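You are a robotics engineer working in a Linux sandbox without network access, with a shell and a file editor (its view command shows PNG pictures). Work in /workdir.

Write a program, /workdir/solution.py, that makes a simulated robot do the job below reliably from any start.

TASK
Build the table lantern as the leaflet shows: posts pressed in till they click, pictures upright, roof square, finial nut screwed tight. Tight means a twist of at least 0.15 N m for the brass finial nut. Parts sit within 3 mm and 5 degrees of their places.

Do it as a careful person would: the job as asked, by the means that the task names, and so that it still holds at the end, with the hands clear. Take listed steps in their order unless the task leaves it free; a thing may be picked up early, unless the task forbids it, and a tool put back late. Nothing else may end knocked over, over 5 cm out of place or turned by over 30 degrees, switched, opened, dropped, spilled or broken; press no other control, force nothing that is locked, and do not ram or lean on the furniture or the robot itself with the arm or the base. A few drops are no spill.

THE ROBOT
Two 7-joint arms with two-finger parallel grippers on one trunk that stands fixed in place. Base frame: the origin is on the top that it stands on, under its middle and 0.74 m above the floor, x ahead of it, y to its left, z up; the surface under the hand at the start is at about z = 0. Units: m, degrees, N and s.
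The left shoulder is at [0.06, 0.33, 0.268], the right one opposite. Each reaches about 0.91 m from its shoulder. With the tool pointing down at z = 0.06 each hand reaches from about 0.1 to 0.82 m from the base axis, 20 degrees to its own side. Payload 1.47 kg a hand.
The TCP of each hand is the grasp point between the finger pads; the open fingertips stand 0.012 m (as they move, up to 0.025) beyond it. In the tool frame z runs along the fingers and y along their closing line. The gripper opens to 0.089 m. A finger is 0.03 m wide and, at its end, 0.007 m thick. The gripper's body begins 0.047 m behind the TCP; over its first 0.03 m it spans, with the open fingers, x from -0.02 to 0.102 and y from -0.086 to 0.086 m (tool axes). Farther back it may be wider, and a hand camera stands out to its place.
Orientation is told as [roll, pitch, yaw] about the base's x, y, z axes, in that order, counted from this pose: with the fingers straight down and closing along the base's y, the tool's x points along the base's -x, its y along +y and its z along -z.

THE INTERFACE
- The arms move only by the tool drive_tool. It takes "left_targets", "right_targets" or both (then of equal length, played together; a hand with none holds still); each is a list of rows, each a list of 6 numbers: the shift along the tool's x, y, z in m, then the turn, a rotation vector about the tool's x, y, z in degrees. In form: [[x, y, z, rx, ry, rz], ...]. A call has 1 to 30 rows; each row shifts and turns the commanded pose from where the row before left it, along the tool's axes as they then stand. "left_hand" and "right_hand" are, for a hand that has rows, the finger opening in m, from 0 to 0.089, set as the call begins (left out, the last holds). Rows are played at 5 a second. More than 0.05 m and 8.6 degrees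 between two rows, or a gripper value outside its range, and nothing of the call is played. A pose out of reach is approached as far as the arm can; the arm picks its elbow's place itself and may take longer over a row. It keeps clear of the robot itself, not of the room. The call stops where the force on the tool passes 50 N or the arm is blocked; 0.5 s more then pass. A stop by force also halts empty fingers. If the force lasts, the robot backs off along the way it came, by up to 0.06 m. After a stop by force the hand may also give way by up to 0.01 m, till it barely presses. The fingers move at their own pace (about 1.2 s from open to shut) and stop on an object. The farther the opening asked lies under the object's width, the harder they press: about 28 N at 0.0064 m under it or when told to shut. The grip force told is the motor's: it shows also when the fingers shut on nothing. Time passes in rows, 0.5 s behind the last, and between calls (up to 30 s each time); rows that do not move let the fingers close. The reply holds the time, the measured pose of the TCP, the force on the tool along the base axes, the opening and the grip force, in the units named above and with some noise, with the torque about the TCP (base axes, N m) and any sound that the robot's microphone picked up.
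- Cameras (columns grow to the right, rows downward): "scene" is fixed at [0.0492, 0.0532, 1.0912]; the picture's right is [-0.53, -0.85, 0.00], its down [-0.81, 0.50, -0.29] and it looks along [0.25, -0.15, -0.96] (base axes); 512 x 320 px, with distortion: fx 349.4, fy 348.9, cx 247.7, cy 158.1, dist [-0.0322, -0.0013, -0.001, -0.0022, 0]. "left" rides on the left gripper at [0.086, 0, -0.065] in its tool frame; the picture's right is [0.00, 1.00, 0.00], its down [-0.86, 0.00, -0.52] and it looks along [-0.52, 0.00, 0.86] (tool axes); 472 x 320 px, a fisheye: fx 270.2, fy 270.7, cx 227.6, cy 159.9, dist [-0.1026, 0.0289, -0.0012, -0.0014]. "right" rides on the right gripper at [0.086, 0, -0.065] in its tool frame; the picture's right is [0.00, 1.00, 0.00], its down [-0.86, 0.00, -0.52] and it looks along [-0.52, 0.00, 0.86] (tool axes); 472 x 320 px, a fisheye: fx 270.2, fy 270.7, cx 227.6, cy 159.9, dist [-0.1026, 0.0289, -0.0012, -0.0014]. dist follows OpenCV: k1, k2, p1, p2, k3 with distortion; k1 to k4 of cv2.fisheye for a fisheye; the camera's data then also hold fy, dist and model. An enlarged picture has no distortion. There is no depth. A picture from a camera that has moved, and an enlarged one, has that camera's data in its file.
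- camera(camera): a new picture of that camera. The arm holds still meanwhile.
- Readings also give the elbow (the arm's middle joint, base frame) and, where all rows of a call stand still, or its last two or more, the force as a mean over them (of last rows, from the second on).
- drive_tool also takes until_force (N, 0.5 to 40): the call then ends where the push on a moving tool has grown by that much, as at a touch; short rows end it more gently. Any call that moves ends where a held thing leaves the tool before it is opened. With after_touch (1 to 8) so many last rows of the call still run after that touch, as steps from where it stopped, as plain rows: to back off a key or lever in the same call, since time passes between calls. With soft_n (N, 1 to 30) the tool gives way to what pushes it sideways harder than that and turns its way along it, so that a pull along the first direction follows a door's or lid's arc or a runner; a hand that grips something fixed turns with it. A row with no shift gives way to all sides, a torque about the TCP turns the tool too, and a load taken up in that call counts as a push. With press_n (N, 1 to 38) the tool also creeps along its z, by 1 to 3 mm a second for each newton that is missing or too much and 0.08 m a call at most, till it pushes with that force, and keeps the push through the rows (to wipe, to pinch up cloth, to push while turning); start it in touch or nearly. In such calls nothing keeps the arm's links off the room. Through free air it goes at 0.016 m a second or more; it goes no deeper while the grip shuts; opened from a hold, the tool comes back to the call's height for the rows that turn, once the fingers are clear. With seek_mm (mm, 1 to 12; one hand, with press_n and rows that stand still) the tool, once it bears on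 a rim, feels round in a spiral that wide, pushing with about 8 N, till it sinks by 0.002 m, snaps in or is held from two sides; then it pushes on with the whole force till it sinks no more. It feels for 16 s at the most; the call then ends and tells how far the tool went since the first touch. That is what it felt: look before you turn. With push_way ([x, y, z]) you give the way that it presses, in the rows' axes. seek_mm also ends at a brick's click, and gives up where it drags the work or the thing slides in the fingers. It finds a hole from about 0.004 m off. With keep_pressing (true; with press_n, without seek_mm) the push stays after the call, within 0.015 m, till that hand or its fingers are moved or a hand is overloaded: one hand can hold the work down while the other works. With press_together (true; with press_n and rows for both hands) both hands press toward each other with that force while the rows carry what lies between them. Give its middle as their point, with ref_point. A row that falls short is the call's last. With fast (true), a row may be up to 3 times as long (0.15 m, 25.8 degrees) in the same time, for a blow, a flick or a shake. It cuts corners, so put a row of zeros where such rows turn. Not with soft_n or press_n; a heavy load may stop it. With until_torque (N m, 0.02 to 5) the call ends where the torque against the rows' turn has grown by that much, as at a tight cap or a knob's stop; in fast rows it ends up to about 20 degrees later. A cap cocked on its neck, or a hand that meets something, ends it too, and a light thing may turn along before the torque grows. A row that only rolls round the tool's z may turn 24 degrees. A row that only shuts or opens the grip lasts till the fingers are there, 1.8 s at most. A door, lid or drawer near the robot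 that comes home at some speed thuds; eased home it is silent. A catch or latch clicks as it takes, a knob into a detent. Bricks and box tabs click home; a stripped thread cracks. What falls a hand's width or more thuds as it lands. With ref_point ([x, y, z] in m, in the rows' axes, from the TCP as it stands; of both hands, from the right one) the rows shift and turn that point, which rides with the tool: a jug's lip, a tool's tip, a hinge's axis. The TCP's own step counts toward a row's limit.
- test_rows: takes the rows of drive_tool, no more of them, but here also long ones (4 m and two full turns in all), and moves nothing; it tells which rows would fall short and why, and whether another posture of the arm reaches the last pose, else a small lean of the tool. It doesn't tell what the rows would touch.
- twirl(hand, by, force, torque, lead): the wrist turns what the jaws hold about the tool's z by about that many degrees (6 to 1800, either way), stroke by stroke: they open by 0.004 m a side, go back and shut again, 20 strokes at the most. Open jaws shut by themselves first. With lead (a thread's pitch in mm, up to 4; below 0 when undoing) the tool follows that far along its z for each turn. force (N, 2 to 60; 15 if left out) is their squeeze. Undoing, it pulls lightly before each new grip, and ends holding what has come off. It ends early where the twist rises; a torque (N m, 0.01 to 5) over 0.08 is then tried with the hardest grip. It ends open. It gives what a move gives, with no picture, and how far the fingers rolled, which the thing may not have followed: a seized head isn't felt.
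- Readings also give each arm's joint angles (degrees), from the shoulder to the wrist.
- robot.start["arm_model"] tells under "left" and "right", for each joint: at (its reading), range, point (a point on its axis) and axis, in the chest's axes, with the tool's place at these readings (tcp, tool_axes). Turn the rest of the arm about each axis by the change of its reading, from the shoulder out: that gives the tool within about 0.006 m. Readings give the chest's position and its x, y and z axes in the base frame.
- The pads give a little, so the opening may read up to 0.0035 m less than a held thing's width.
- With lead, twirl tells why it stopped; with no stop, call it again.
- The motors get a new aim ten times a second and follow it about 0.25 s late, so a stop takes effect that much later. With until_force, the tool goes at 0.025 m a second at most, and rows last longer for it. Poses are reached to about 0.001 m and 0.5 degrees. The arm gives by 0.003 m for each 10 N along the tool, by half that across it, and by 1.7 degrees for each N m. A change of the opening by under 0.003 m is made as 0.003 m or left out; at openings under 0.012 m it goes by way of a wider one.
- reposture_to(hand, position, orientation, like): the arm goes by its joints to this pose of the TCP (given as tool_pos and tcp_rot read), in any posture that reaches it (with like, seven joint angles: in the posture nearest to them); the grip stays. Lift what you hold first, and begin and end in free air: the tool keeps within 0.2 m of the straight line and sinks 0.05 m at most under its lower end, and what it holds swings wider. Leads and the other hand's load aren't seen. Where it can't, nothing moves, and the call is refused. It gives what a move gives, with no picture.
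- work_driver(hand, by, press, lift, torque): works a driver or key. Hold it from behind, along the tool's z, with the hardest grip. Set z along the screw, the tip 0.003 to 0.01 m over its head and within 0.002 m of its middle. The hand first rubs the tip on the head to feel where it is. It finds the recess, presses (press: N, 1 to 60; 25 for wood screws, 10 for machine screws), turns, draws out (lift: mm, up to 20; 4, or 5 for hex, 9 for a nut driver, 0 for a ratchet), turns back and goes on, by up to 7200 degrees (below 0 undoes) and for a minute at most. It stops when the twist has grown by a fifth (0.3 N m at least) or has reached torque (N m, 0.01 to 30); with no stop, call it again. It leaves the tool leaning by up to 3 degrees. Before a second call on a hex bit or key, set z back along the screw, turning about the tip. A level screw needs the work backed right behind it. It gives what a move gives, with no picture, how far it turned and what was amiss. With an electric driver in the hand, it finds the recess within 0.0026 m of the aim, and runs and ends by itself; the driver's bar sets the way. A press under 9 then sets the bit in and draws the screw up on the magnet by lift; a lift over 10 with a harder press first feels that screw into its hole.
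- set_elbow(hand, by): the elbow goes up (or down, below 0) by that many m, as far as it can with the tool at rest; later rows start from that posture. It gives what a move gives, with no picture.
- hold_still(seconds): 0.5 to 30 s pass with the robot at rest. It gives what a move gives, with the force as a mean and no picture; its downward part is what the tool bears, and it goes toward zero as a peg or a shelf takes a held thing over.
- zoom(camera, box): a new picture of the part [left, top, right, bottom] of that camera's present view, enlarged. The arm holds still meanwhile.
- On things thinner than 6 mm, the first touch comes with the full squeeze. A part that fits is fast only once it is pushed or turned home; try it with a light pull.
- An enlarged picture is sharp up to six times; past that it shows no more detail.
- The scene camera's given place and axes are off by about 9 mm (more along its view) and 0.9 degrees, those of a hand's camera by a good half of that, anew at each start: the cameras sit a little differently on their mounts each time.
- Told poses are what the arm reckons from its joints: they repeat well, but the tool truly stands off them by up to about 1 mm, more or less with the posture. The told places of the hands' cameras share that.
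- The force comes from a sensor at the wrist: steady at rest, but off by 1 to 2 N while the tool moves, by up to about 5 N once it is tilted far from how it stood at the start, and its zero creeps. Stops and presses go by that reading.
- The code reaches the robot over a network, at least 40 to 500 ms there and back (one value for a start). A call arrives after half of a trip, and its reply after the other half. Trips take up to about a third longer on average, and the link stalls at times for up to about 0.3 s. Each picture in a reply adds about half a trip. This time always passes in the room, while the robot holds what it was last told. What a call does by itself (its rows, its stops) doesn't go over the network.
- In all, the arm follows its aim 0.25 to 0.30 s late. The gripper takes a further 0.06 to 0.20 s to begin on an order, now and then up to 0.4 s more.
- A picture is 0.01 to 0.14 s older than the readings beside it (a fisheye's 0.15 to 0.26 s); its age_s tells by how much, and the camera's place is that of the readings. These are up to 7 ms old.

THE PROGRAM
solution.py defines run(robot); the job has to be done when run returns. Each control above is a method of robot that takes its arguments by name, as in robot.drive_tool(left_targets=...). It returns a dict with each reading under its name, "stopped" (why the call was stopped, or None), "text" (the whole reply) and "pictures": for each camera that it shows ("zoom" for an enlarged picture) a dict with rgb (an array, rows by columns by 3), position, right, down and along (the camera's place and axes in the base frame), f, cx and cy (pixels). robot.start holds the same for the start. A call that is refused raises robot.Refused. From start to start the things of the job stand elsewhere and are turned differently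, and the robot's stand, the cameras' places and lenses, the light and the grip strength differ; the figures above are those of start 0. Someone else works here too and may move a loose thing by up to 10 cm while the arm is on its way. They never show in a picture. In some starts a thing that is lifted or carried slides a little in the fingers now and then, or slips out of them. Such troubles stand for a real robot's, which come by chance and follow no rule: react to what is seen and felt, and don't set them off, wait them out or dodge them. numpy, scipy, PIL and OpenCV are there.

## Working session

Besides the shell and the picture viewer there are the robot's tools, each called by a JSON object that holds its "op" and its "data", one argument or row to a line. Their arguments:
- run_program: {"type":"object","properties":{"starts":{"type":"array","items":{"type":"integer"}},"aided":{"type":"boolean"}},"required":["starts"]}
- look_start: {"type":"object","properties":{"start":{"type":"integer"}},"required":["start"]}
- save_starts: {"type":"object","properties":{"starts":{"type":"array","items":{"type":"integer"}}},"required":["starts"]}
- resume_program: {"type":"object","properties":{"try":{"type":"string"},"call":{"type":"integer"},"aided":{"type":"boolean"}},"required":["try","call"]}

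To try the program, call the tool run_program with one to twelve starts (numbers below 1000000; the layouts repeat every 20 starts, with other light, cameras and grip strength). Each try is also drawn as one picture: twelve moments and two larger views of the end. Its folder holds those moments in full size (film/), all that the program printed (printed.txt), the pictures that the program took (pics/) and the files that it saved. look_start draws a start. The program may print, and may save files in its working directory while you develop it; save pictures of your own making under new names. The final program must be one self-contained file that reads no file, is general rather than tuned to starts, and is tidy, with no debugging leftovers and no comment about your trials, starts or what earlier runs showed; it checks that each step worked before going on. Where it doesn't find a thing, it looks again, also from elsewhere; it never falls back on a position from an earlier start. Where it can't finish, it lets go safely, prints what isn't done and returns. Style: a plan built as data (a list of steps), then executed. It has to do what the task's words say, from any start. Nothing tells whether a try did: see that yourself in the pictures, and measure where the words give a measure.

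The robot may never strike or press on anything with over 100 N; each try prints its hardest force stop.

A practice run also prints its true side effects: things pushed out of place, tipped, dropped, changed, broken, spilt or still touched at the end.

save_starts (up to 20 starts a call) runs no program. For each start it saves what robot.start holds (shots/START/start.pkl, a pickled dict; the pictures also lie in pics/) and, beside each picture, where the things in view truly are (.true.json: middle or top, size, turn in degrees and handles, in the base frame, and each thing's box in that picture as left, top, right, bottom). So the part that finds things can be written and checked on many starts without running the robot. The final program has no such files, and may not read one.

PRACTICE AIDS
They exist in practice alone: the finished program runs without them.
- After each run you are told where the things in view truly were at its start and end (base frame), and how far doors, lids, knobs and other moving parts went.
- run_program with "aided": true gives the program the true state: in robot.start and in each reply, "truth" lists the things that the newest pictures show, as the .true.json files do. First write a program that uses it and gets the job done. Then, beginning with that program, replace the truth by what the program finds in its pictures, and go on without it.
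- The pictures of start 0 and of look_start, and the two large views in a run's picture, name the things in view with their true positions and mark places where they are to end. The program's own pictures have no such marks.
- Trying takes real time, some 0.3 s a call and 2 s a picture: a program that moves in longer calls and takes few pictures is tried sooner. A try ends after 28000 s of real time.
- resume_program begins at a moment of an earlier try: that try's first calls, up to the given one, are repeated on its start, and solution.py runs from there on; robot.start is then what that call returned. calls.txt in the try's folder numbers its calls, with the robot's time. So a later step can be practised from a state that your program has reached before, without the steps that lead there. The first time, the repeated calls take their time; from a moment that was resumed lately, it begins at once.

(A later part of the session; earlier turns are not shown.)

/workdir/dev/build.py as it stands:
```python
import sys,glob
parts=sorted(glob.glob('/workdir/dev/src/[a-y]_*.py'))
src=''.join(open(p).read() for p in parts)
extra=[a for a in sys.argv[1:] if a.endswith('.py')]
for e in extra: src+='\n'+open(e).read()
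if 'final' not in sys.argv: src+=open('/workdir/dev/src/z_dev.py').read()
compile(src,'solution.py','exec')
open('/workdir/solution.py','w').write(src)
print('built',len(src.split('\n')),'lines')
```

```bash
cd /workdir; sed -n 1,330p dev/src/e_job.py
```

```text
# ---------------------------------------------------------------- the job

# width: between the fingers; grip: height of the TCP on the part; gap: opening for the approach;
# period: the turn after which the part is the same; aside: how far it is held aside to see the lantern;
# tilts: about how it may come to rest after a fall, in degrees
Kind = namedtuple("Kind", "name shape width grip gap period aside tilts")
KINDS = {kind.name: kind for kind in [
    Kind("socket", SOCKET, 0.046, 0.0405, 0.070, 15 * DEG, 0, (0, 25, 90, 180)),
    Kind("candle", CANDLE, 0.037, 0.060, 0.060, 15 * DEG, 0, (0, 20, 90)),
    Kind("post", POST, 0.018, 0.134, 0.040, QUARTER, 0, (0, 7)),
    Kind("panel", PANEL, 0.0036, 0.127, 0.024, np.pi, 0, (0, 12, 24)),
    Kind("frame", FRAME, 0.006, 0.047, 0.030, QUARTER, 0.05, (0, 12, 24)),
    Kind("roof", ROOF, 0.030, 0.054, 0.055, QUARTER, 0.08, (0, 12, 24, 38)),
    Kind("nut", NUT, 0.026, 0.028, 0.050, 15 * DEG, 0, (0, 90, 124)),
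]}

# seat: the part's place on the base; entry: how far above it the part first meets the lantern;
# loose: how far above it the part may lie before it is fastened
Step = namedtuple("Step", "name kind seat entry loose fasten")

Grasp = namedtuple("Grasp", "cost item hand penalty tool")

# Where the hands look for things: x, y and the wrist's twist in degrees. The last is for looking again.
STATIONS = {"left": [(0.33, 0.0, 50), (0.27, 0.22, 100), (0.36, -0.05, 215), (0.40, 0.18, 175)],
            "right": [(0.34, -0.18, 50), (0.30, -0.42, 95), (0.38, -0.25, 200), (0.48, -0.50, 150)]}
# Views of the base for calibrating a camera: twist in degrees, distance, pitch in degrees.
CLOSE_VIEWS = [(230, 0.29, 0), (170, 0.29, 20), (110, 0.30, 0), (50, 0.40, 0)]
# How far the tool may lean toward its camera's side on a part, in degrees, and what that costs.
LEANS = {0: 0, 15: 0.0065, -15: 0.007, 25: 0.011}
# How a round part that lies is taken to stand it up: how far from its foot, and with what lean in degrees.
LYING = {SOCKET: (0.017, 0), CANDLE: (0.022, 20), NUT: (0.015, 10)}
# Where a part that meets a rim is tried next.
TAPS = np.vstack([(0, 0), ring(1.0 * MM, 0, 5)[[0, 2, 4, 1, 3], :2], ring(2.2 * MM, 0, 9)[:, :2]])
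ATTEMPTS = 7


def lies(pose):
    return lean_of(pose) > 55 * DEG


def grasp_on(kind, yaw, lean):
    """The tool's pose on a part; the fingertips reach no lower on it for leaning."""
    height = kind.grip + 0.015 * abs(np.sin(lean)) - fingertip(kind.width) * (1 - np.cos(lean))
    return flat(z=height, yaw=yaw) @ pose_of(turn=(0, -lean, 0)) @ DOWN


def grasp_across(kind, pose, lean, turn):
    """The tool's pose across a round part that lies; unless turned, with the part's top toward the camera."""
    yaw = np.arctan2(-pose[1, 2], -pose[0, 2]) + turn
    tool = flat(*carry(pose, (0, 0, LYING[kind.shape][0])), yaw) @ pose_of(turn=(0, -lean, 0)) @ DOWN
    ground = carry(pose, kind.shape.points)[:, 2].min()
    spare = carry(tool, gripper_corners(kind.width)[:4])[:, 2].min() - 2.5 * MM - (ground if ground > 8 * MM else 0)
    return tool @ flat(z=spare / np.cos(lean))


class Job:
    """The two hands, and what is known of the table and of the lantern."""

    def __init__(self, robot):
        self.robot = robot
        self.hands = [Hand(robot, "right"), Hand(robot, "left")]
        self.lots, self.missing = dict(LOTS), set(LOTS)
        self.base = flat()              # pose of the lantern's base
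        self.built = []                 # Items on the base, in its frame
        self.surveys, self.surveyed = 0, False
        self.far, self.right = 0.7, -0.7    # x and y up to which the table is known to be free of walls
        self.stray = None               # where the step's part was last known, if it has gone astray
        self.tried = []                 # tool poses already chosen in this step
        self.needed = 0.55              # the share of a thing's edges that has to show where it is expected

    def lantern(self, levels=(-1, 1)):
        items = [Item(BASE, flat()), *self.built]
        newest = [item for item in items if item.shape is items[-1].shape]
        return Item(Group(items, levels, items[:1] if len(items) < 4 else newest), self.base)

    def loose(self, but=None):
        return [item for name, lot in self.lots.items() if name not in self.missing for item in lot if item is not but]

    def seat_under(self, step, pose):
        """The step's seat, turned to match, if a part at that pose already lies on it."""
        offset = inverse(self.base @ step.seat) @ pose
        twist = 0 if step.kind.shape in ROUND else wrap(yaw_of(offset), step.kind.period)
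        if apart(offset, flat()) < 4 * MM and abs(offset[2, 3]) < step.loose + 5 * MM:
            if lean_of(offset) < 4 * DEG and abs(twist) < 2.5 * DEG:
                return step.seat @ flat(yaw=yaw_of(offset) - twist)
        return None

    def obstacles(self, places, reach, but=None, above=-1):
        """Points of the things that stand within reach of any of the places, seen from above."""
        points = np.vstack([carry(pose, shape.skin) for shape, pose in [self.lantern(), *self.loose(but)]])
        near = np.any([np.hypot(*(points[:, :2] - place[:2, 3]).T) < reach for place in places], axis=0)
        return np.vstack([points[near & (points[:, 2] > above)], (0, 0, -1)])

    def clear_of_walls(self, tool, opening=OPEN):
        x, y, _ = carry(tool, gripper_corners(opening)).T
        return x.max() < self.far + 0.02 and y.min() > self.right - 0.02

    # ------------------------------------------------------------ getting about

    def floor(self, hand, goal):
        """A height that clears everything on the way to the goal."""
        reach = 0.03 + max(0.05, hand.load.shape.radius if hand.load else 0)
        tallest = self.obstacles([hand.aim, *hand.arc(hand.aim, goal)], reach)[:, 2].max()
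        return max(tallest, 0.183, self.lantern().shape.top) + 0.03

    def route(self, hand, goal):
        return hand.route(goal, self.floor(hand, goal))

    def free(self, hand):
        """Gets an arm going that is stuck: a step toward its easy reach, and the elbow back over the arm."""
        polar = hand.polar(hand.aim)
        polar[:3] += np.clip(0.33 - polar[0], -0.04, 0.04), 0, 0.04
        high = hand.aim[2, 3] - hand.hang(hand.aim) > self.obstacles([hand.aim], 0.25)[:, 2].max() + 0.05
        if high:
            hand.unwind()
        hand.move(hand.from_polar(polar), until_force=6)

    def park(self, hand):
        twist = np.clip(hand.polar(hand.aim)[3], 60 * DEG, 200 * DEG)
        goal = hand.from_polar([0.33, hand.side * 50 * DEG, 0.38, twist, 0, 0, 0])
        for _ in range(3):
            if apart(hand.pose, goal) > 0.03 and not hand.follow(self.route(hand, goal)):
                if hand.pose[2, 3] - hand.hang(hand.pose) > self.floor(hand, goal) - 0.02:
                    hand.follow(hand.arc(hand.aim, goal))
                if apart(hand.pose, goal) > 0.03:
                    self.free(hand)
        hand.raise_elbow()
        if apart(hand.pose, goal) < 0.03 and hand.drift() > 35 * DEG:
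            hand.unwind()

    def make_way(self, hand):
        for other in self.hands:
            if other is not hand:
                self.park(other)

    def travel(self, hand, goal, opening=None):
        self.make_way(hand)
        if not hand.follow(self.route(hand, goal) + [goal] * 2, opening):
            if "left the tool" in hand.stopped:
                raise Trouble(f"the {hand.name} hand lost its load")
            raise Stuck(f"the {hand.name} hand did not get where it was sent")

    # ------------------------------------------------------------ finding things

    def eye(self, hand, point, distance, twist, pitch=0):
        """Takes the camera to where it sees the point, with an easier twist of the wrist if need be."""
        self.make_way(hand)
        twists = [twist + ease * (120 - twist) for ease in (0, 0.25, 0.5, 1)] + [70, 35]
        goals = [hand.eyeing(point, distance, twist * DEG, pitch * DEG) for twist in twists]
        for goal in filter(self.clear_of_walls, goals):
            if hand.reaches(self.route(hand, goal)):
                hand.follow(self.route(hand, goal) + [goal] * 2, OPEN)
                return

    def overview(self, hand):
        """Wide pictures of the hand's side of the table, from other places each time."""
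        views = []
        aside = 0.04 * min(self.surveys, 1) * np.array([np.cos(2 * self.surveys), np.sin(2 * self.surveys), 0])
        for x, y, twist in STATIONS[hand.name][:4 if self.surveys else 3]:
            self.eye(hand, [x, y, 0] + aside, 0.5, twist, 20)
            views.append(hand.look())
        return views

    def calibrate(self, hand, wide):
        """Finds how the hand's camera sits, from views of the base from several sides."""
        views, top = [], self.base @ flat(z=BASE.top)
        for twist, distance, pitch in CLOSE_VIEWS:
            self.eye(hand, top[:3, 3], distance, twist, pitch)
            views.append(hand.look(carry(self.base, BASE.points), 0.02))
        spans = {X: 0.02, Y: 0.02, Z: 0.012, YAW: 5 * DEG}
        fits = [fit([view], Item(BASE, self.base), spans, (), top) for view in views + wide]
        good = [(view, found.pose) for view, found in zip(views + wide, fits) if found.score > 0.5 and found.count > 100]
        if sum(view in views for view, _ in good) < 3:
            raise Lost("the base is not where it was")
        mount, base, borne = calibrate(*zip(*good))
        if borne < 0.75:
            raise Lost("the views of the base do not agree")
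        hand.mount, hand.calibrated, self.base = mount, True, base
        for view in wide:
            view.set_mount(mount)

    def survey(self, step):
        """Finds the lantern and all that still lies on the table."""
        wide = {hand: self.overview(hand) for hand in self.hands if not hand.load}
        self.surveys += 1
        views = sum(wide.values(), [])
        survey = Survey(views)
        merit, (lantern,) = survey.find([self.lantern()], [])
        if merit < 0.9:
            raise Lost("the lantern's base was not found")
        self.base = lantern.pose
        for hand in reversed(wide):
            if not hand.calibrated:
                self.calibrate(hand, wide[hand])
                survey = Survey(views)
        if self.stray is not None:
            self.lots[step.kind.name] = []
        taken = [self.lantern()]
        for name, lot in self.lots.items():
            merit, items = survey.find(lot, taken) if lot else (0, lot)
            if merit > 1.0:
                self.lots[name] = items
                self.missing.discard(name)
            elif lot and name == step.kind.name and self.surveys > 1:
                self.lots[name], self.stray = [], lot[0].pose
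            taken += [] if name in self.missing else self.lots[name]
        x, y, _ = np.vstack([carry(pose, shape.points) for shape, pose in taken]).T
        self.far, self.right = max(self.far, x.max()), min(self.right, y.min())
        if self.stray is not None:
            self.search(step, views)
        self.surveyed = True

    def search(self, step, wide):
        """Finds a part that has fallen, by close looks at its seat and at the places where its colour shows."""
        kind, seat = step.kind, self.base @ step.seat
        known = [Item(shape, self.base @ pose) for shape, pose in [Item(BASE, flat()), *self.built]] + self.loose()
        masked = [item for item in known if item.shape.top > 0.05 or item.shape.colour == kind.shape.colour]
        places = [place for place in Survey(wide, masked).strays(kind, self.stray)
                  if self.clear_of_walls(flat(*place[:2, 3]) @ DOWN, kind.gap)
                  and 0.12 < min(hand.polar(place)[0] for hand in self.hands) < 0.66]
        places = [seat] * int(apart(self.stray, seat) < 0.08) + places[:3]
        reach, fits = 0.03 + max(kind.shape.radius, kind.shape.top / 2), []
        for place in (flat(*place[:3, 3]) for place in places):
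            hand, views = min(self.hands, key=lambda hand: abs(hand.polar(place)[0] - 0.38)), []
            for twist in np.array([50, 130, 210]) + 20 * (self.surveys % 3):
                self.eye(hand, carry(place, (0, 0, 0.02)), 0.38, twist)
                views.append(hand.look(carry(place, drum((reach, 0), (reach / 2, kind.shape.top))), 0))
            fits.append(locate(views, kind, place, known))
            if 0.45 < fits[-1].score < 0.7:
                middle = carry(fits[-1].pose, (0, 0, kind.shape.top / 2))
                fits.append(locate(views, kind, flat(*middle[:2], place[2, 3]), known))
            if fits[-1].score > 0.7:
                break
        best = max(fits, key=lambda found: found.score, default=Fit(seat, 0, 0))
        if best.score < 0.45:
            raise Lost(f"the {kind.name} was not found")
        self.lots[kind.name], self.stray = [Item(kind.shape, best.pose)], best.pose
        self.missing.discard(kind.name)

    # ------------------------------------------------------------ taking a part

    def awkwardness(self, hand, tool, room):
        """The cost of a tool pose: nearness to things, turn of the wrist, and having been tried."""
        twist = hand.polar(tool)[3]
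        if not 25 * DEG < twist < 335 * DEG:
            return np.inf
        repeats = sum(apart(tool, old) < 0.02 and abs(yaw_of(inverse(old) @ tool)) < 40 * DEG for old in self.tried)
        return ((abs(twist - hand.polar(hand.aim)[3]) + abs(twist - 150 * DEG)) * MM + 0.006 * repeats
                + max(0, 0.012 - room) * (1 if room else 3) + hand.strain(tool))

    def tool_poses(self, step, item):
        """Poses of the tool on the item that would do for the step, each with a penalty."""
        kind = step.kind
        if lies(item.pose):
            if kind.shape not in LYING:
                return []
            ways = [(LYING[kind.shape][1], 0, 0), (0, np.pi, 0.02), (15, np.pi, 0.025), (-15, np.pi, 0.03)]
            return [(grasp_across(kind, item.pose, lean * DEG, turn), penalty) for lean, turn, penalty in ways]
        leans = LEANS if self.seat_under(step, item.pose) is None else [0]
        grasps = [(grasp_on(kind, yaw, lean * DEG), lean) for lean in leans for yaw in np.arange(0, 359 * DEG, kind.period)]
        return [(item.pose @ grasp, LEANS[lean] * (2 if kind.shape is NUT else 1)) for grasp, lean in grasps
                if carry(step.seat @ grasp, gripper_corners(kind.width))[:, 2].min() >= BASE.top]

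    def carrying_height(self, kind):
        return max(0.213, self.lantern().shape.top + 0.03) + kind.grip

    def grasps(self, step, item):
        """The ways to take the item for the step that leave room for the hand."""
        kind, seat = step.kind, self.base @ step.seat
        obstacles = self.obstacles([item.pose], 0.3, item)
        on_stud = (np.hypot(*(obstacles[:, :2] - item.pose[:2, 3]).T) < 0.012) & (obstacles[:, 2] > 0.2)
        obstacles = obstacles[~on_stud]
        seated = self.seat_under(step, item.pose) is not None
        height = self.carrying_height(kind)
        for tool, penalty in self.tool_poses(step, item):
            if (carry(tool, gripper_corners(kind.width))[:, 2].min() < 0 or lean_of(tool @ DOWN) > 45 * DEG
                    or not self.clear_of_walls(tool, kind.gap)):
                continue
            stops = [raised(tool, height - tool[2, 3]), flat(*seat[:2, 3], height) @ DOWN, raised(seat, kind.grip) @ DOWN]
            for hand in self.hands:
                room = hand.room(tool, kind.gap, obstacles)
                cost = (self.awkwardness(hand, tool, room) + max(map(hand.strain, stops))
                        + 0.05 * max(np.hypot(*(stop[:2, 3] - hand.shoulder)) for stop in stops)
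                        + 0.01 * apart(hand.pose, seat) + penalty)
                if (room > 1 * MM or seated) and np.isfinite(cost):
                    yield Grasp(cost, item, hand, penalty, tool)

    @staticmethod
    def approach(kind, tool, extra=0.0):
        """The tool pose drawn back till the fingers are clear of the part."""
        return tool @ flat(z=kind.grip - kind.shape.top - 0.035 - extra)

    def choose(self, step):
        """The best way to take a part for the step that the arm can reach."""
        items = self.lots.get(step.kind.name) if self.stray is not None else self.loose()
        items = [item for item in items if item.shape is step.kind.shape]
        if not items:
            raise Lost(f"the {step.kind.name} was not found")
        tests = Counter()
        for grasp in sorted((grasp for item in items for grasp in self.grasps(step, item)), key=lambda grasp: grasp.cost):
            hand, above = grasp.hand, self.approach(step.kind, grasp.tool, 0.04)
            tests[hand, grasp.penalty] += 1
            if tests[hand, grasp.penalty] > 3:
                continue
            self.make_way(hand)
            hand.raise_elbow()
            if hand.drift() > 55 * DEG:
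                self.park(hand)
            if hand.opening > step.kind.gap + 4 * MM:
                hand.grip(step.kind.gap)
            lifted = raised(grasp.tool, max(0, self.carrying_height(step.kind) - grasp.tool[2, 3]))
            if hand.reaches(self.route(hand, above), [grasp.tool], hand.straight(grasp.tool, lifted, 0.06)):
                self.tried.append(grasp.tool)
                return grasp
        raise Lost(f"no {step.kind.name} is within reach")

    def measure(self, hand, kind, item, above):
        """Fits a part from close above. A panel shows only its edge from there, so it is also seen from aside."""
        spans, views = {X: 0.012, Y: 0.012}, []
        if kind.shape not in ROUND or lies(item.pose):
            spans[YAW] = 6 * DEG
        if kind.shape is PANEL:
            spans[ROLL] = 3 * DEG
            sides = [above @ pose_of((0, y, 0)) for y in (-0.045, 0.045)]
            self.travel(hand, min(sides, key=lambda side: abs(hand.polar(side)[0] - 0.35)), kind.gap)
            views.append(hand.look(carry(item.pose, kind.shape.points), 0.015))
            hand.move(above, rest=2)
        else:
            self.travel(hand, above, kind.gap)
        views.append(hand.look(carry(item.pose, kind.shape.points), 0.015))
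```

```bash
cd /workdir; sed -n 331,640p dev/src/e_job.py; cat dev/src/z_dev.py
```

```text
        frame = upright(item.pose @ flat(z=min(kind.shape.top, kind.grip + 0.02)))
        found = fit(views, item, spans, [self.lantern(), *self.loose(item)], frame)
        if found.score < self.needed:
            raise Lost(f"the {kind.name} is not where it was")
        return found.pose

    def seize(self, hand, kind, item, tool):
        """Closes the hand on a part, at a tool pose that is corrected by a close look."""
        grasp = inverse(item.pose) @ tool
        place = self.measure(hand, kind, item, self.approach(kind, tool, 0.04))
        hand.move(self.approach(kind, place @ grasp))
        if not hand.move(place @ grasp, until_force=6):
            raise Lost(f"the fingers met something on the way to the {kind.name}")
        hand.grip(0)
        if not hand.holds(kind.width):
            hand.grip(kind.gap)
            raise Lost(f"the fingers did not close on the {kind.name}")
        x, _, z = carry(inverse(hand.pose) @ place, grasp[:3, 3])
        hand.load, hand.origin = Item(kind.shape, pose_of((x, 0, z)) @ inverse(grasp)), place

    def take(self, step):
        _, item, hand, _, tool = self.choose(step)
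        self.seize(hand, step.kind, item, tool)
        self.lots = {name: [other for other in lot if other is not item] for name, lot in self.lots.items()}
        self.stray = None
        return hand

    def stand_up(self, hand, kind):
        """Sets a part that was taken lying down on a free spot, so nearly upright that it settles on its foot.

        If it is held the wrong way round for that, it is laid there, to be taken again.
        """
        hand.move(raised(hand.aim, 0.03), 0.008)
        rights = hand.load.pose[0, 2] > 0
        turn = [np.pi, 0, 55 * DEG, 0] if rights else [QUARTER, *hand.polar(hand.origin @ inverse(hand.load.pose))[4:]]
        tools = [hand.from_polar([radius, hand.side * bearing * DEG, 0.03, *turn])
                 for radius in (0.47, 0.53) for bearing in range(10, -61, -10)]
        obstacles = self.obstacles(tools, 0.35)
        rooms = [min(0.08, hand.room(tool, OPEN, obstacles)) for tool in tools]
        if max(rooms) < 0.025:
            raise Trouble(f"there is no room to stand the {kind.name} up")
        tool = tools[np.argmax(rooms)]
        self.park(hand)
        self.travel(hand, raised(tool, hand.hang(tool) - 0.01))
        hand.sink(0.03, 4)
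        if not hand.holds(kind.width):
            raise Trouble(f"the {kind.name} slipped out of the fingers")
        pose = self.release(hand, kind).pose
        self.stray = flat(*pose[:2, 3]) if rights else pose
        self.lots[kind.name] = [Item(kind.shape, self.stray)]

    # ------------------------------------------------------------ putting it in

    def lookout(self, hand, step, seat):
        """An upright tool pose near the seat, from which the camera sees both the load and the lantern."""
        tool = self.base @ seat @ inverse(hand.load.pose)
        lookout = raised(upright(tool @ DOWN), step.entry + 0.035) @ flat(x=step.kind.aside) @ DOWN
        if lean_of(tool @ DOWN) > 5 * DEG:
            return raised(lookout, max(0, self.floor(hand, lookout) + hand.hang(lookout) - lookout[2, 3]))
        return lookout

    def choose_seat(self, hand, step):
        """Of the part's equal turns on its seat, the one that suits the hand best."""
        obstacles = self.obstacles([self.base @ step.seat], 0.3, above=0.05)

        def tool_at(seat):
            return self.base @ seat @ inverse(hand.load.pose)

        def cost(seat):
            cramp = 0.14 + step.kind.shape.radius - hand.polar(self.lookout(hand, step, seat))[0]
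            room = hand.room(raised(tool_at(seat), -0.016), step.kind.gap, obstacles)
            return self.awkwardness(hand, tool_at(seat), room) + 0.3 * max(0, cramp)

        def reached(seat):
            lookout = self.lookout(hand, step, seat)
            return hand.reaches(self.route(hand, lookout), hand.arc(lookout, tool_at(seat)))

        seats = sorted((step.seat @ flat(yaw=yaw) for yaw in np.arange(0, 359 * DEG, step.kind.period)), key=cost)
        self.make_way(hand)
        seat = next((seat for seat in seats[:12] if cost(seat) < cost(seats[0]) + 0.02 and reached(seat)), seats[0])
        self.tried.append(tool_at(seat))
        return seat

    def check_load(self, hand, kind):
        """Measures how the part sits in the fingers, with more play if it is not about where it was taken."""
        if not hand.holds(kind.width):
            raise Trouble(f"the {kind.name} slipped out of the fingers")
        view = hand.look(carry(hand.held().pose, kind.shape.points), 0.012)
        slender, wide = kind.shape in (POST, PANEL), kind.shape in (FRAME, ROOF)
        view.in_front = [] if slender else view.in_front
        grasp = inverse(hand.load.pose)
        yaw = yaw_of(grasp @ DOWN)
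        body = Item(Group([Item(kind.shape, flat(yaw=-yaw))]), hand.held().pose @ flat(z=-0.008, yaw=yaw))
        spans = {X: 0.4 * MM if slender or kind.shape is NUT else 2 * MM, Y: 1.5 * MM, Z: 0.015}
        spans.update({PITCH: 2 * DEG} if slender else {YAW: 3 * DEG} if wide else {})
        frame = body.pose @ flat(z=kind.grip)
        found = fit([view], body, spans, (), frame)
        for more in [{YAW: 30 * DEG}] * wide + [{X: 5 * MM, PITCH: 8 * DEG}]:
            if found.score < 0.65:
                other = fit([view], body, {**spans, **more}, (), frame)
                found = other if other.score > found.score + 0.12 else found
        if found.score > 0.45:
            seen = inverse(hand.pose) @ found.pose @ flat(yaw=-yaw)
            seen[1, 3] = (seen[1, 3] + hand.load.pose[1, 3]) / 2
            if slender and lean_of(grasp @ seen) < 2 * DEG:
                seen[:3, :3] = hand.load.pose[:3, :3]
            hand.load = Item(kind.shape, seen)

    def check_lantern(self, hand, level):
        """Measures where the lantern stands, by its edges at about the given height."""
        lantern = self.lantern((min(level, 0.185) - 0.02, level + 0.02))
        view = hand.look(carry(self.base, block(0.068, 0.068, min(level, 0.185), level)), 0.005)
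        found = fit([view], lantern, {X: 6 * MM, Y: 6 * MM, YAW: 2 * DEG}, [*self.loose(), hand.held()], raised(self.base, level))
        if found.score < self.needed:
            raise Lost("the lantern is not where it was")
        self.base = found.pose

    def put(self, hand, step):
        """Brings the held part to its seat. Returns the seat, turned as the part lies on it."""
        hand.move(raised(hand.aim, 0.03), 0.008)
        seat = self.choose_seat(hand, step)
        lookout = self.lookout(hand, step, seat)
        if step.kind.aside:
            # A wide part comes near the shoulder only with the elbow up, which turns the shoulder's bulge away.
            self.travel(hand, hand.out_to(lookout, 0.33))
            hand.raise_elbow()
        self.travel(hand, lookout)
        self.check_load(hand, step.kind)
        self.check_lantern(hand, step.seat[2, 3] + step.entry)
        over = raised(self.base @ seat @ inverse(hand.load.pose), step.entry + 0.03)
        if lean_of(over @ DOWN) > 5 * DEG:
            self.travel(hand, over)
        elif step.kind.aside:
            hand.move(over)
        if not self.insert(hand, self.base @ seat, step.entry, step.loose):
            raise Trouble(f"the {step.name} does not go in")
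        return seat

    @staticmethod
    def insert(hand, target, entry, loose):
        """Lowers the held part on its target, feeling round for the way in where it meets a rim."""
        goal = target @ inverse(hand.load.pose)
        if not hand.move(raised(goal, entry + 6 * MM), 0.01):
            return False
        for tap, shift in enumerate(TAPS):
            if tap:
                hand.follow([raised(hand.aim, 3 * MM), shifted(goal, (*shift, hand.aim[2, 3] - goal[2, 3] + 3 * MM))])
            for force in (4, 9):
                hand.sink(hand.gap(target) + 0.02, force, 0.005 if entry > 0.05 else 0.004)
                if not hand.touched or hand.opening < 1.5 * MM:
                    return False
                if hand.gap(target) < loose:
                    return hand.gap(target) > -8 * MM
                if tap and hand.gap(target) > entry - 1 * MM:
                    break
        return False

    @staticmethod
    def release(hand, kind):
        """Opens the hand and lifts it off the part, which it returns."""
        item = hand.held()
        hand.grip(kind.gap)
        hand.load = None
        hand.move(raised(hand.aim, kind.shape.top - kind.grip + 0.08), 0.025, rest=2)
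        return item

    def stays(self, hand, item):
        """Whether a part that was let go shows square on its seat, from where the hand is or else from aside."""
        shape, pose = item
        spans = {X: 4 * MM, Y: 4 * MM, **({} if shape in ROUND else {YAW: 5 * DEG})}
        for twist in (None, 70, 160):
            if twist:
                self.eye(hand, carry(pose, (0, 0, shape.top)), 0.25, twist)
            view = hand.look(carry(pose, shape.points), 0.01)
            found = fit([view], item, spans, [self.lantern()], raised(pose, shape.top))
            if found.score > 0.42 and (shape is not ROOF or abs(yaw_of(inverse(pose) @ found.pose)) < 3 * DEG):
                return True
        return False

    # ------------------------------------------------------------ steps and their troubles

    def attempt(self, step):
        """One go at a step. Tells whether it is done."""
        if not self.surveyed:
            self.survey(step)
        hand, seat = next((hand for hand in self.hands if hand.load), None), None
        if hand is None:
            hand = self.take(step)
            seat = self.seat_under(step, hand.origin)
        if lies(hand.origin):
            self.stand_up(hand, step.kind)
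            return False
        if seat is None:
            seat = self.put(hand, step)
        fastened = step.fasten(hand, self.base @ seat)
        item = self.release(hand, step.kind)
        if not fastened:
            self.lots[step.kind.name], self.stray = [item], item.pose
        elif step.fasten is settle and not self.stays(hand, Item(item.shape, self.base @ seat)):
            self.stray = item.pose
            raise Lost(f"the {step.name} does not show on its seat")
        else:
            self.built.append(Item(item.shape, seat))
        return fastened

    def carry_out(self, step):
        self.tried, last = [], Trouble(f"the {step.name} could not be fitted")
        for attempt in range(ATTEMPTS):
            self.needed = 0.42 if attempt else 0.55
            try:
                if self.attempt(step):
                    return
            except Trouble as trouble:
                print(f"{step.name}: {trouble}")
                self.recover(step, trouble)
                last = trouble
        raise last

    def recover(self, step, trouble):
        self.surveyed &= not isinstance(trouble, Lost)
        for hand in self.hands:
            if hand.load:
                hand.rest(1.5)
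            if hand.load and not hand.holds(step.kind.width):
                self.stray, self.surveyed, hand.load = hand.held().pose, False, None
            if not hand.load or isinstance(trouble, Stuck) or hand.drift() > 55 * DEG:
                self.park(hand)

    def finish(self):
        """Puts back whatever is still held, and takes the hands away."""
        for hand in self.hands:
            if hand.load:
                self.make_way(hand)
                hand.follow(self.route(hand, raised(hand.origin @ inverse(hand.load.pose), 0.05)))
                self.insert(hand, hand.origin, 0.035, 0.004)
                hand.grip(hand.opening + 0.02)
                hand.load = None
        for hand in self.hands:
            self.park(hand)


def settle(hand, seat):
    """Presses a part that lies loose down on its seat."""
    hand.sink(0.02, 9, 0.002)
    if hand.gap(seat) > 4 * MM:
        raise Trouble("the part does not settle")
    return True


def click(hand, seat):
    """Presses a post in, harder each time and from straight above its hole. Tells whether it clicked.

    A hard press slides the post up against the palm, whose height then shows if it stands in its hole at all.
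    """
    height = hand.gap(seat)
    for force in (19, 19, 25, 33):
        if not hand.clicked:
            hand.sink(0.04, force, 0.002)
        if hand.clicked:
            return True
        hand.move(shifted(hand.aim, (*(seat - hand.aim)[:2, 3], 0)), 0.002, until_force=12)
    slide = inverse(hand.pose)[:3, :3] @ (0, 0, height - hand.gap(seat))
    hand.load = Item(POST, shifted(hand.load.pose, slide))
    if hand.pose[2, 3] - seat[2, 3] > POST.top - 0.040:
        raise Trouble("the post does not click")
    return hand.clicked


def screw(hand, seat):
    """Turns the nut down its thread, which takes an upright hand. Tells whether it got tight."""
    if lean_of(hand.pose @ DOWN) > 4 * DEG:
        return False
    if hand.gap(seat) > 7.5 * MM:
        hand.sink(0.012, 4, 0.002)
    return any(hand.twirl(1800, 0.25) and hand.gap(seat) < 3 * MM for _ in range(4))


PLAN = [
    Step("socket", KINDS["socket"], flat(z=0.014), 0.016, 0.004, settle),
    Step("candle", KINDS["candle"], flat(z=0.018), 0.030, 0.004, settle),
    *[Step(f"post {k + 1}", KINDS["post"], flat(0.05 * i, 0.05 * j, 0.016), 0.014, 0.005, click)
      for k, (i, j) in enumerate(CORNERS)],
    *[Step(f"panel {k + 1}", KINDS["panel"], flat(yaw=k * QUARTER) @ flat(0, 0.05, 0.030), 0.153, 0.004, settle)
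      for k in range(4)],
    Step("top frame", KINDS["frame"], flat(z=0.170), 0.013, 0.004, settle),
    Step("roof", KINDS["roof"], flat(z=0.186), 0.056, 0.004, settle),
    Step("finial nut", KINDS["nut"], flat(z=0.230), 0.012, 0.009, screw),
]


def run(robot):
    job, steps = Job(robot), list(PLAN)
    try:
        for hand in job.hands[::-1]:
            job.park(hand)
        while steps:
            job.carry_out(steps[0])
            steps.pop(0)
        print("The lantern is built.")
    except (Trouble, robot.Refused) as trouble:
        print(f"Stopped, as {trouble}. Not done: {', '.join(step.name for step in steps)}.")
    job.finish()


# ================================================================ DEV ONLY
import pickle as _pk, os as _os, time as _time
_fit, _n = fit, [0]
def overlay(view, item, others=(), col=(0, 255, 0), im=None):
    if im is None: im = cv2.resize((255 * (view.rgb / 255.) ** 0.7).astype('uint8'), None, fx=1.5, fy=1.5, interpolation=cv2.INTER_CUBIC)
    e = view.visible_edges(item, others)
    for u in view.project(carry(item.pose, e[:, :3])):
        cv2.circle(im, tuple(int(round((c * 1.5 + .25) * 16)) for c in u), 18, col, -1, cv2.LINE_AA, 4)
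    return im
def shape_name(s):
    if isinstance(s, Group): return '+'.join(dict.fromkeys(shape_name(i.shape)[:4] for i in s.items))
    return next((k for k, v in globals().items() if v is s), '?')
def show(p): return f"[{p[0,3]*1e3:.1f} {p[1,3]*1e3:.1f} {p[2,3]*1e3:.1f} | {np.round(turn_of(flat(yaw=-yaw_of(p))@p)[:2]/DEG,1)} yaw {yaw_of(p)/DEG:.1f}]"
SAVE_FITS = True
def fit(views, item, spans, others=(), frame=None):
    r = _fit(views, item, spans, others, frame); pivot = (0, 0, 0) if frame is None else (inverse(item.pose) @ frame)[:3, 3]
    if SAVE_FITS and getattr(views[0], 'tag', None) is not None:
        tag = views[0].tag; _n[0] += 1
        d = inverse(item.pose) @ r.pose; piv = np.array(pivot, float)
        print(f"    fit {tag} {shape_name(item.shape)} {show(r.pose)} d={np.round((carry(d,piv)-piv)*1e3,1)} {np.round(turn_of(d)/DEG,1)} score {r.score:.2f} n {r.count}")
        _os.makedirs('fits', exist_ok=True)
        name = f'fits/{tag}.jpg'
        if _os.path.exists(name): name = f'fits/{tag}_{_n[0]}.jpg'
        cv2.imwrite(name, overlay(views[0], Item(item.shape, r.pose), others)[..., ::-1])
    return r
_look = Hand.look
def _look2(self, *a, **k):
    v = _look(self, *a, **k); v.tag = self.robot.n; return v
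Hand.look = _look2
class Spy:
    def __init__(s, robot):
        s._r = robot; s.start = robot.start; s.Refused = robot.Refused; s.n = 0; s.truth = {}
        s.f = open('log.pkl', 'wb'); _pk.dump(('start', {}, robot.start), s.f)
    def __getattr__(s, name):
        def call(**k):
            try: r = getattr(s._r, name)(**k)
            except s.Refused as e:
                _pk.dump((name, k, ('refused', str(e))), s.f); s.f.flush(); print('   REFUSED', name, e); raise
            s.n += 1; _pk.dump((name, k, r), s.f); s.f.flush()
            if 'truth' in r: s.last_truth = r['truth']
            if name == 'test_rows' and 'every row' not in r['text']: print(f'  #{s.n} test:', r['text'][:260])
            if name not in ('zoom', 'camera', 'test_rows'):
                h = k.get('hand') or ('left' if 'left_targets' in k else 'right' if 'right_targets' in k else getattr(s, 'h', 'left')); s.h = h
                opts = ' '.join(f'{a}={round(b,4) if isinstance(b,float) else b}' for a, b in k.items() if not a.endswith('targets') and a != 'hand')
                extra = ' / '.join(l for l in r['text'].split('\n') if not l.startswith(('left_', 'right_', 'chest', 'clock', 'left joints', 'right joints', 'head pan')))
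                extra = extra.replace("the force on the tool changed by as much as was asked", "FORCE").replace("; the commanded pose now lies on the row's line, as far along as the tool got", "")
                print(f"  #{s.n} {r['clock']:.0f}s {name[:5]} {h[0]}{len(k.get(h+'_targets',[]))} {opts} p={np.round(np.array(r[h+'_tool_pos'])*1e3,1).tolist()} r={r[h+'_tcp_rot']} F={r[h+'_force']} T={r[h+'_torque']} o={r[h+'_opening']*1e3:.1f} g={r[h+'_gripper_force']} J={[round(j) for j in r[h+'_joint angles']]} {extra}".replace(', ', ','))
            return r
        return call
def _dump(items): return [(shape_name(s), p) for s, p in items]
def _undump(items): return [Item(globals()[s], p) for s, p in items]
def save_job(job, name, **more):
    _os.makedirs('states', exist_ok=True)
    _pk.dump(dict(n=job.robot.n, base=job.base, lots={k: _dump(v) for k, v in job.lots.items()}, missing=job.missing, surveys=job.surveys, surveyed=job.surveyed, built=_dump(job.built), more=more, stray=job.stray, walls=(job.far, job.right),
                  hands=[dict(mount=h.mount, cal=h.calibrated, aim=h.aim, trust=h.readings, camera=h.camera, origin=h.origin, load=h.load and _dump([h.load])) for h in job.hands]), open(f'states/{name}.pkl', 'wb'))
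    print(f'=== state {name} at call {job.robot.n}')
def load_job(robot, run_dir, name):
    st = _pk.load(open(f'/workdir/runs/{run_dir}/states/{name}.pkl', 'rb')); now = robot.start
    first = glob.glob(f'/workdir/runs/*_start{run_dir.split("start")[1]}/log.pkl')
    robot.start = next(r for r in (_pk.load(open(f, 'rb'))[2] for f in sorted(first)) if r['clock'] == 0)
    job = Job(robot); job.base, job.lots, job.built = st['base'], {k: _undump(v) for k, v in st['lots'].items()}, _undump(st['built']); robot.n = st['n']
    job.stray = st.get('stray'); job.far, job.right = st.get('walls', (.75, -.7))
    job.missing, job.surveys, job.surveyed = st['missing'], st['surveys'], st['surveyed']
    for h, d in zip(job.hands, st['hands']):
        h.read(now); h.mount, h.calibrated, h.aim, h.readings, h.camera, h.origin, h.load = d['mount'], d['cal'], d['aim'], d['trust'], d['camera'], d['origin'], d['load'] and _undump(d['load'])[0]
    return job
import glob
def _wrap(cls, name, before=None, after=None, static=False):
    old = getattr(cls, name)
    def new(*a, **k):
        if before: before(*a, **k)
        r = old(*a, **k)
        if after: after(r, *a, **k)
        return r
    setattr(cls, name, staticmethod(new) if static else new)
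_target = [None]
def _step(job, step):
    save_job(job, f's{[s.name for s in PLAN].index(step.name)}'); print('STEP', step.name)
_wrap(Job, 'carry_out', _step)
_wrap(Job, 'recover', lambda job, step, t: save_job(job, f'r{job.robot.n}'))
_wrap(Job, 'insert', lambda h, t, *a: _target.__setitem__(0, t), static=True)
_wrap(Hand, 'sink', None, lambda r, h, *a: h.load and _target[0] is not None and print('    touch', show(inverse(_target[0]) @ h.held().pose)))
_wrap(Job, 'calibrate', None, lambda r, job, h, w: print('CAL', h.name, np.round(h.mount[:3] * 1e3, 2), np.round(h.mount[3:] / DEG, 2), show(job.base)))
_wrap(Job, 'choose', None, lambda r, job, step: print('    chose', r.hand.name, show(r.tool @ DOWN), 'pen', r.penalty, 'polar', np.round(r.hand.polar(r.tool)[[0, 3]] / [1, DEG], 2), 'room', round(1e3 * r.hand.room(r.tool, step.kind.gap, job.obstacles([r.tool], .15, r.item)), 1), 'cost', round(r.cost * 1e3, 1)))
def _quiet(*a):
    global SAVE_FITS; SAVE_FITS = False
def _found(r, S, lot, taken):
    global SAVE_FITS; SAVE_FITS = True
    print('    find', shape_name(lot[-1].shape), len(lot), f'{r[0]:.2f}', show(r[1][0].pose), f'moved {apart(r[1][0].pose, lot[0].pose)*1e3:.0f}')
_wrap(Survey, 'find', _quiet, _found)
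_wrap(Survey, 'strays', None, lambda r, *a: print('    strays', [show(p) for p in r[:3]]))
_locate = locate
def locate(views, kind, place, others):
    global SAVE_FITS; SAVE_FITS = False; t = _time.process_time(); r = _locate(views, kind, place, others); SAVE_FITS = True
    print(f'    locate {views[0].tag} {show(r.pose)} tilt {lean_of(r.pose)/DEG:.0f} score {r.score:.2f} n {r.count} cpu {_time.process_time()-t:.0f}')
    _os.makedirs('fits', exist_ok=True)
    for v in views: cv2.imwrite(f'fits/{v.tag}.jpg', overlay(v, Item(kind.shape, r.pose), others)[..., ::-1])
    return r
_old_load = [None]
_wrap(Job, 'check_load', lambda job, h, k: _old_load.__setitem__(0, h.load.pose), lambda r, job, h, k: print('    in hand moved', np.round((h.load.pose - _old_load[0])[:3, 3] * 1e3, 1), np.round(turn_of(h.load.pose @ inverse(_old_load[0])) / DEG, 1)))
_run = run
def run(robot):
    t = _time.process_time()
    import contextlib
    with open('dev.txt', 'w', buffering=1) as f, contextlib.redirect_stdout(f):
        try: _run(Spy(robot))
        finally:
            print('cpu', round(_time.process_time() - t))
    for l in open('dev.txt'):
        if not l.startswith((' ', 'CAL', 'STEP', '===')): print(l[:200].rstrip())
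```

```bash
cd /workdir; python3 dev/build.py; df -h /workdir | tail -1; du -sh runs
```

```text
built 1623 lines
/dev/vda        252G  7.6G   74G  10% /
6.1G	runs
```

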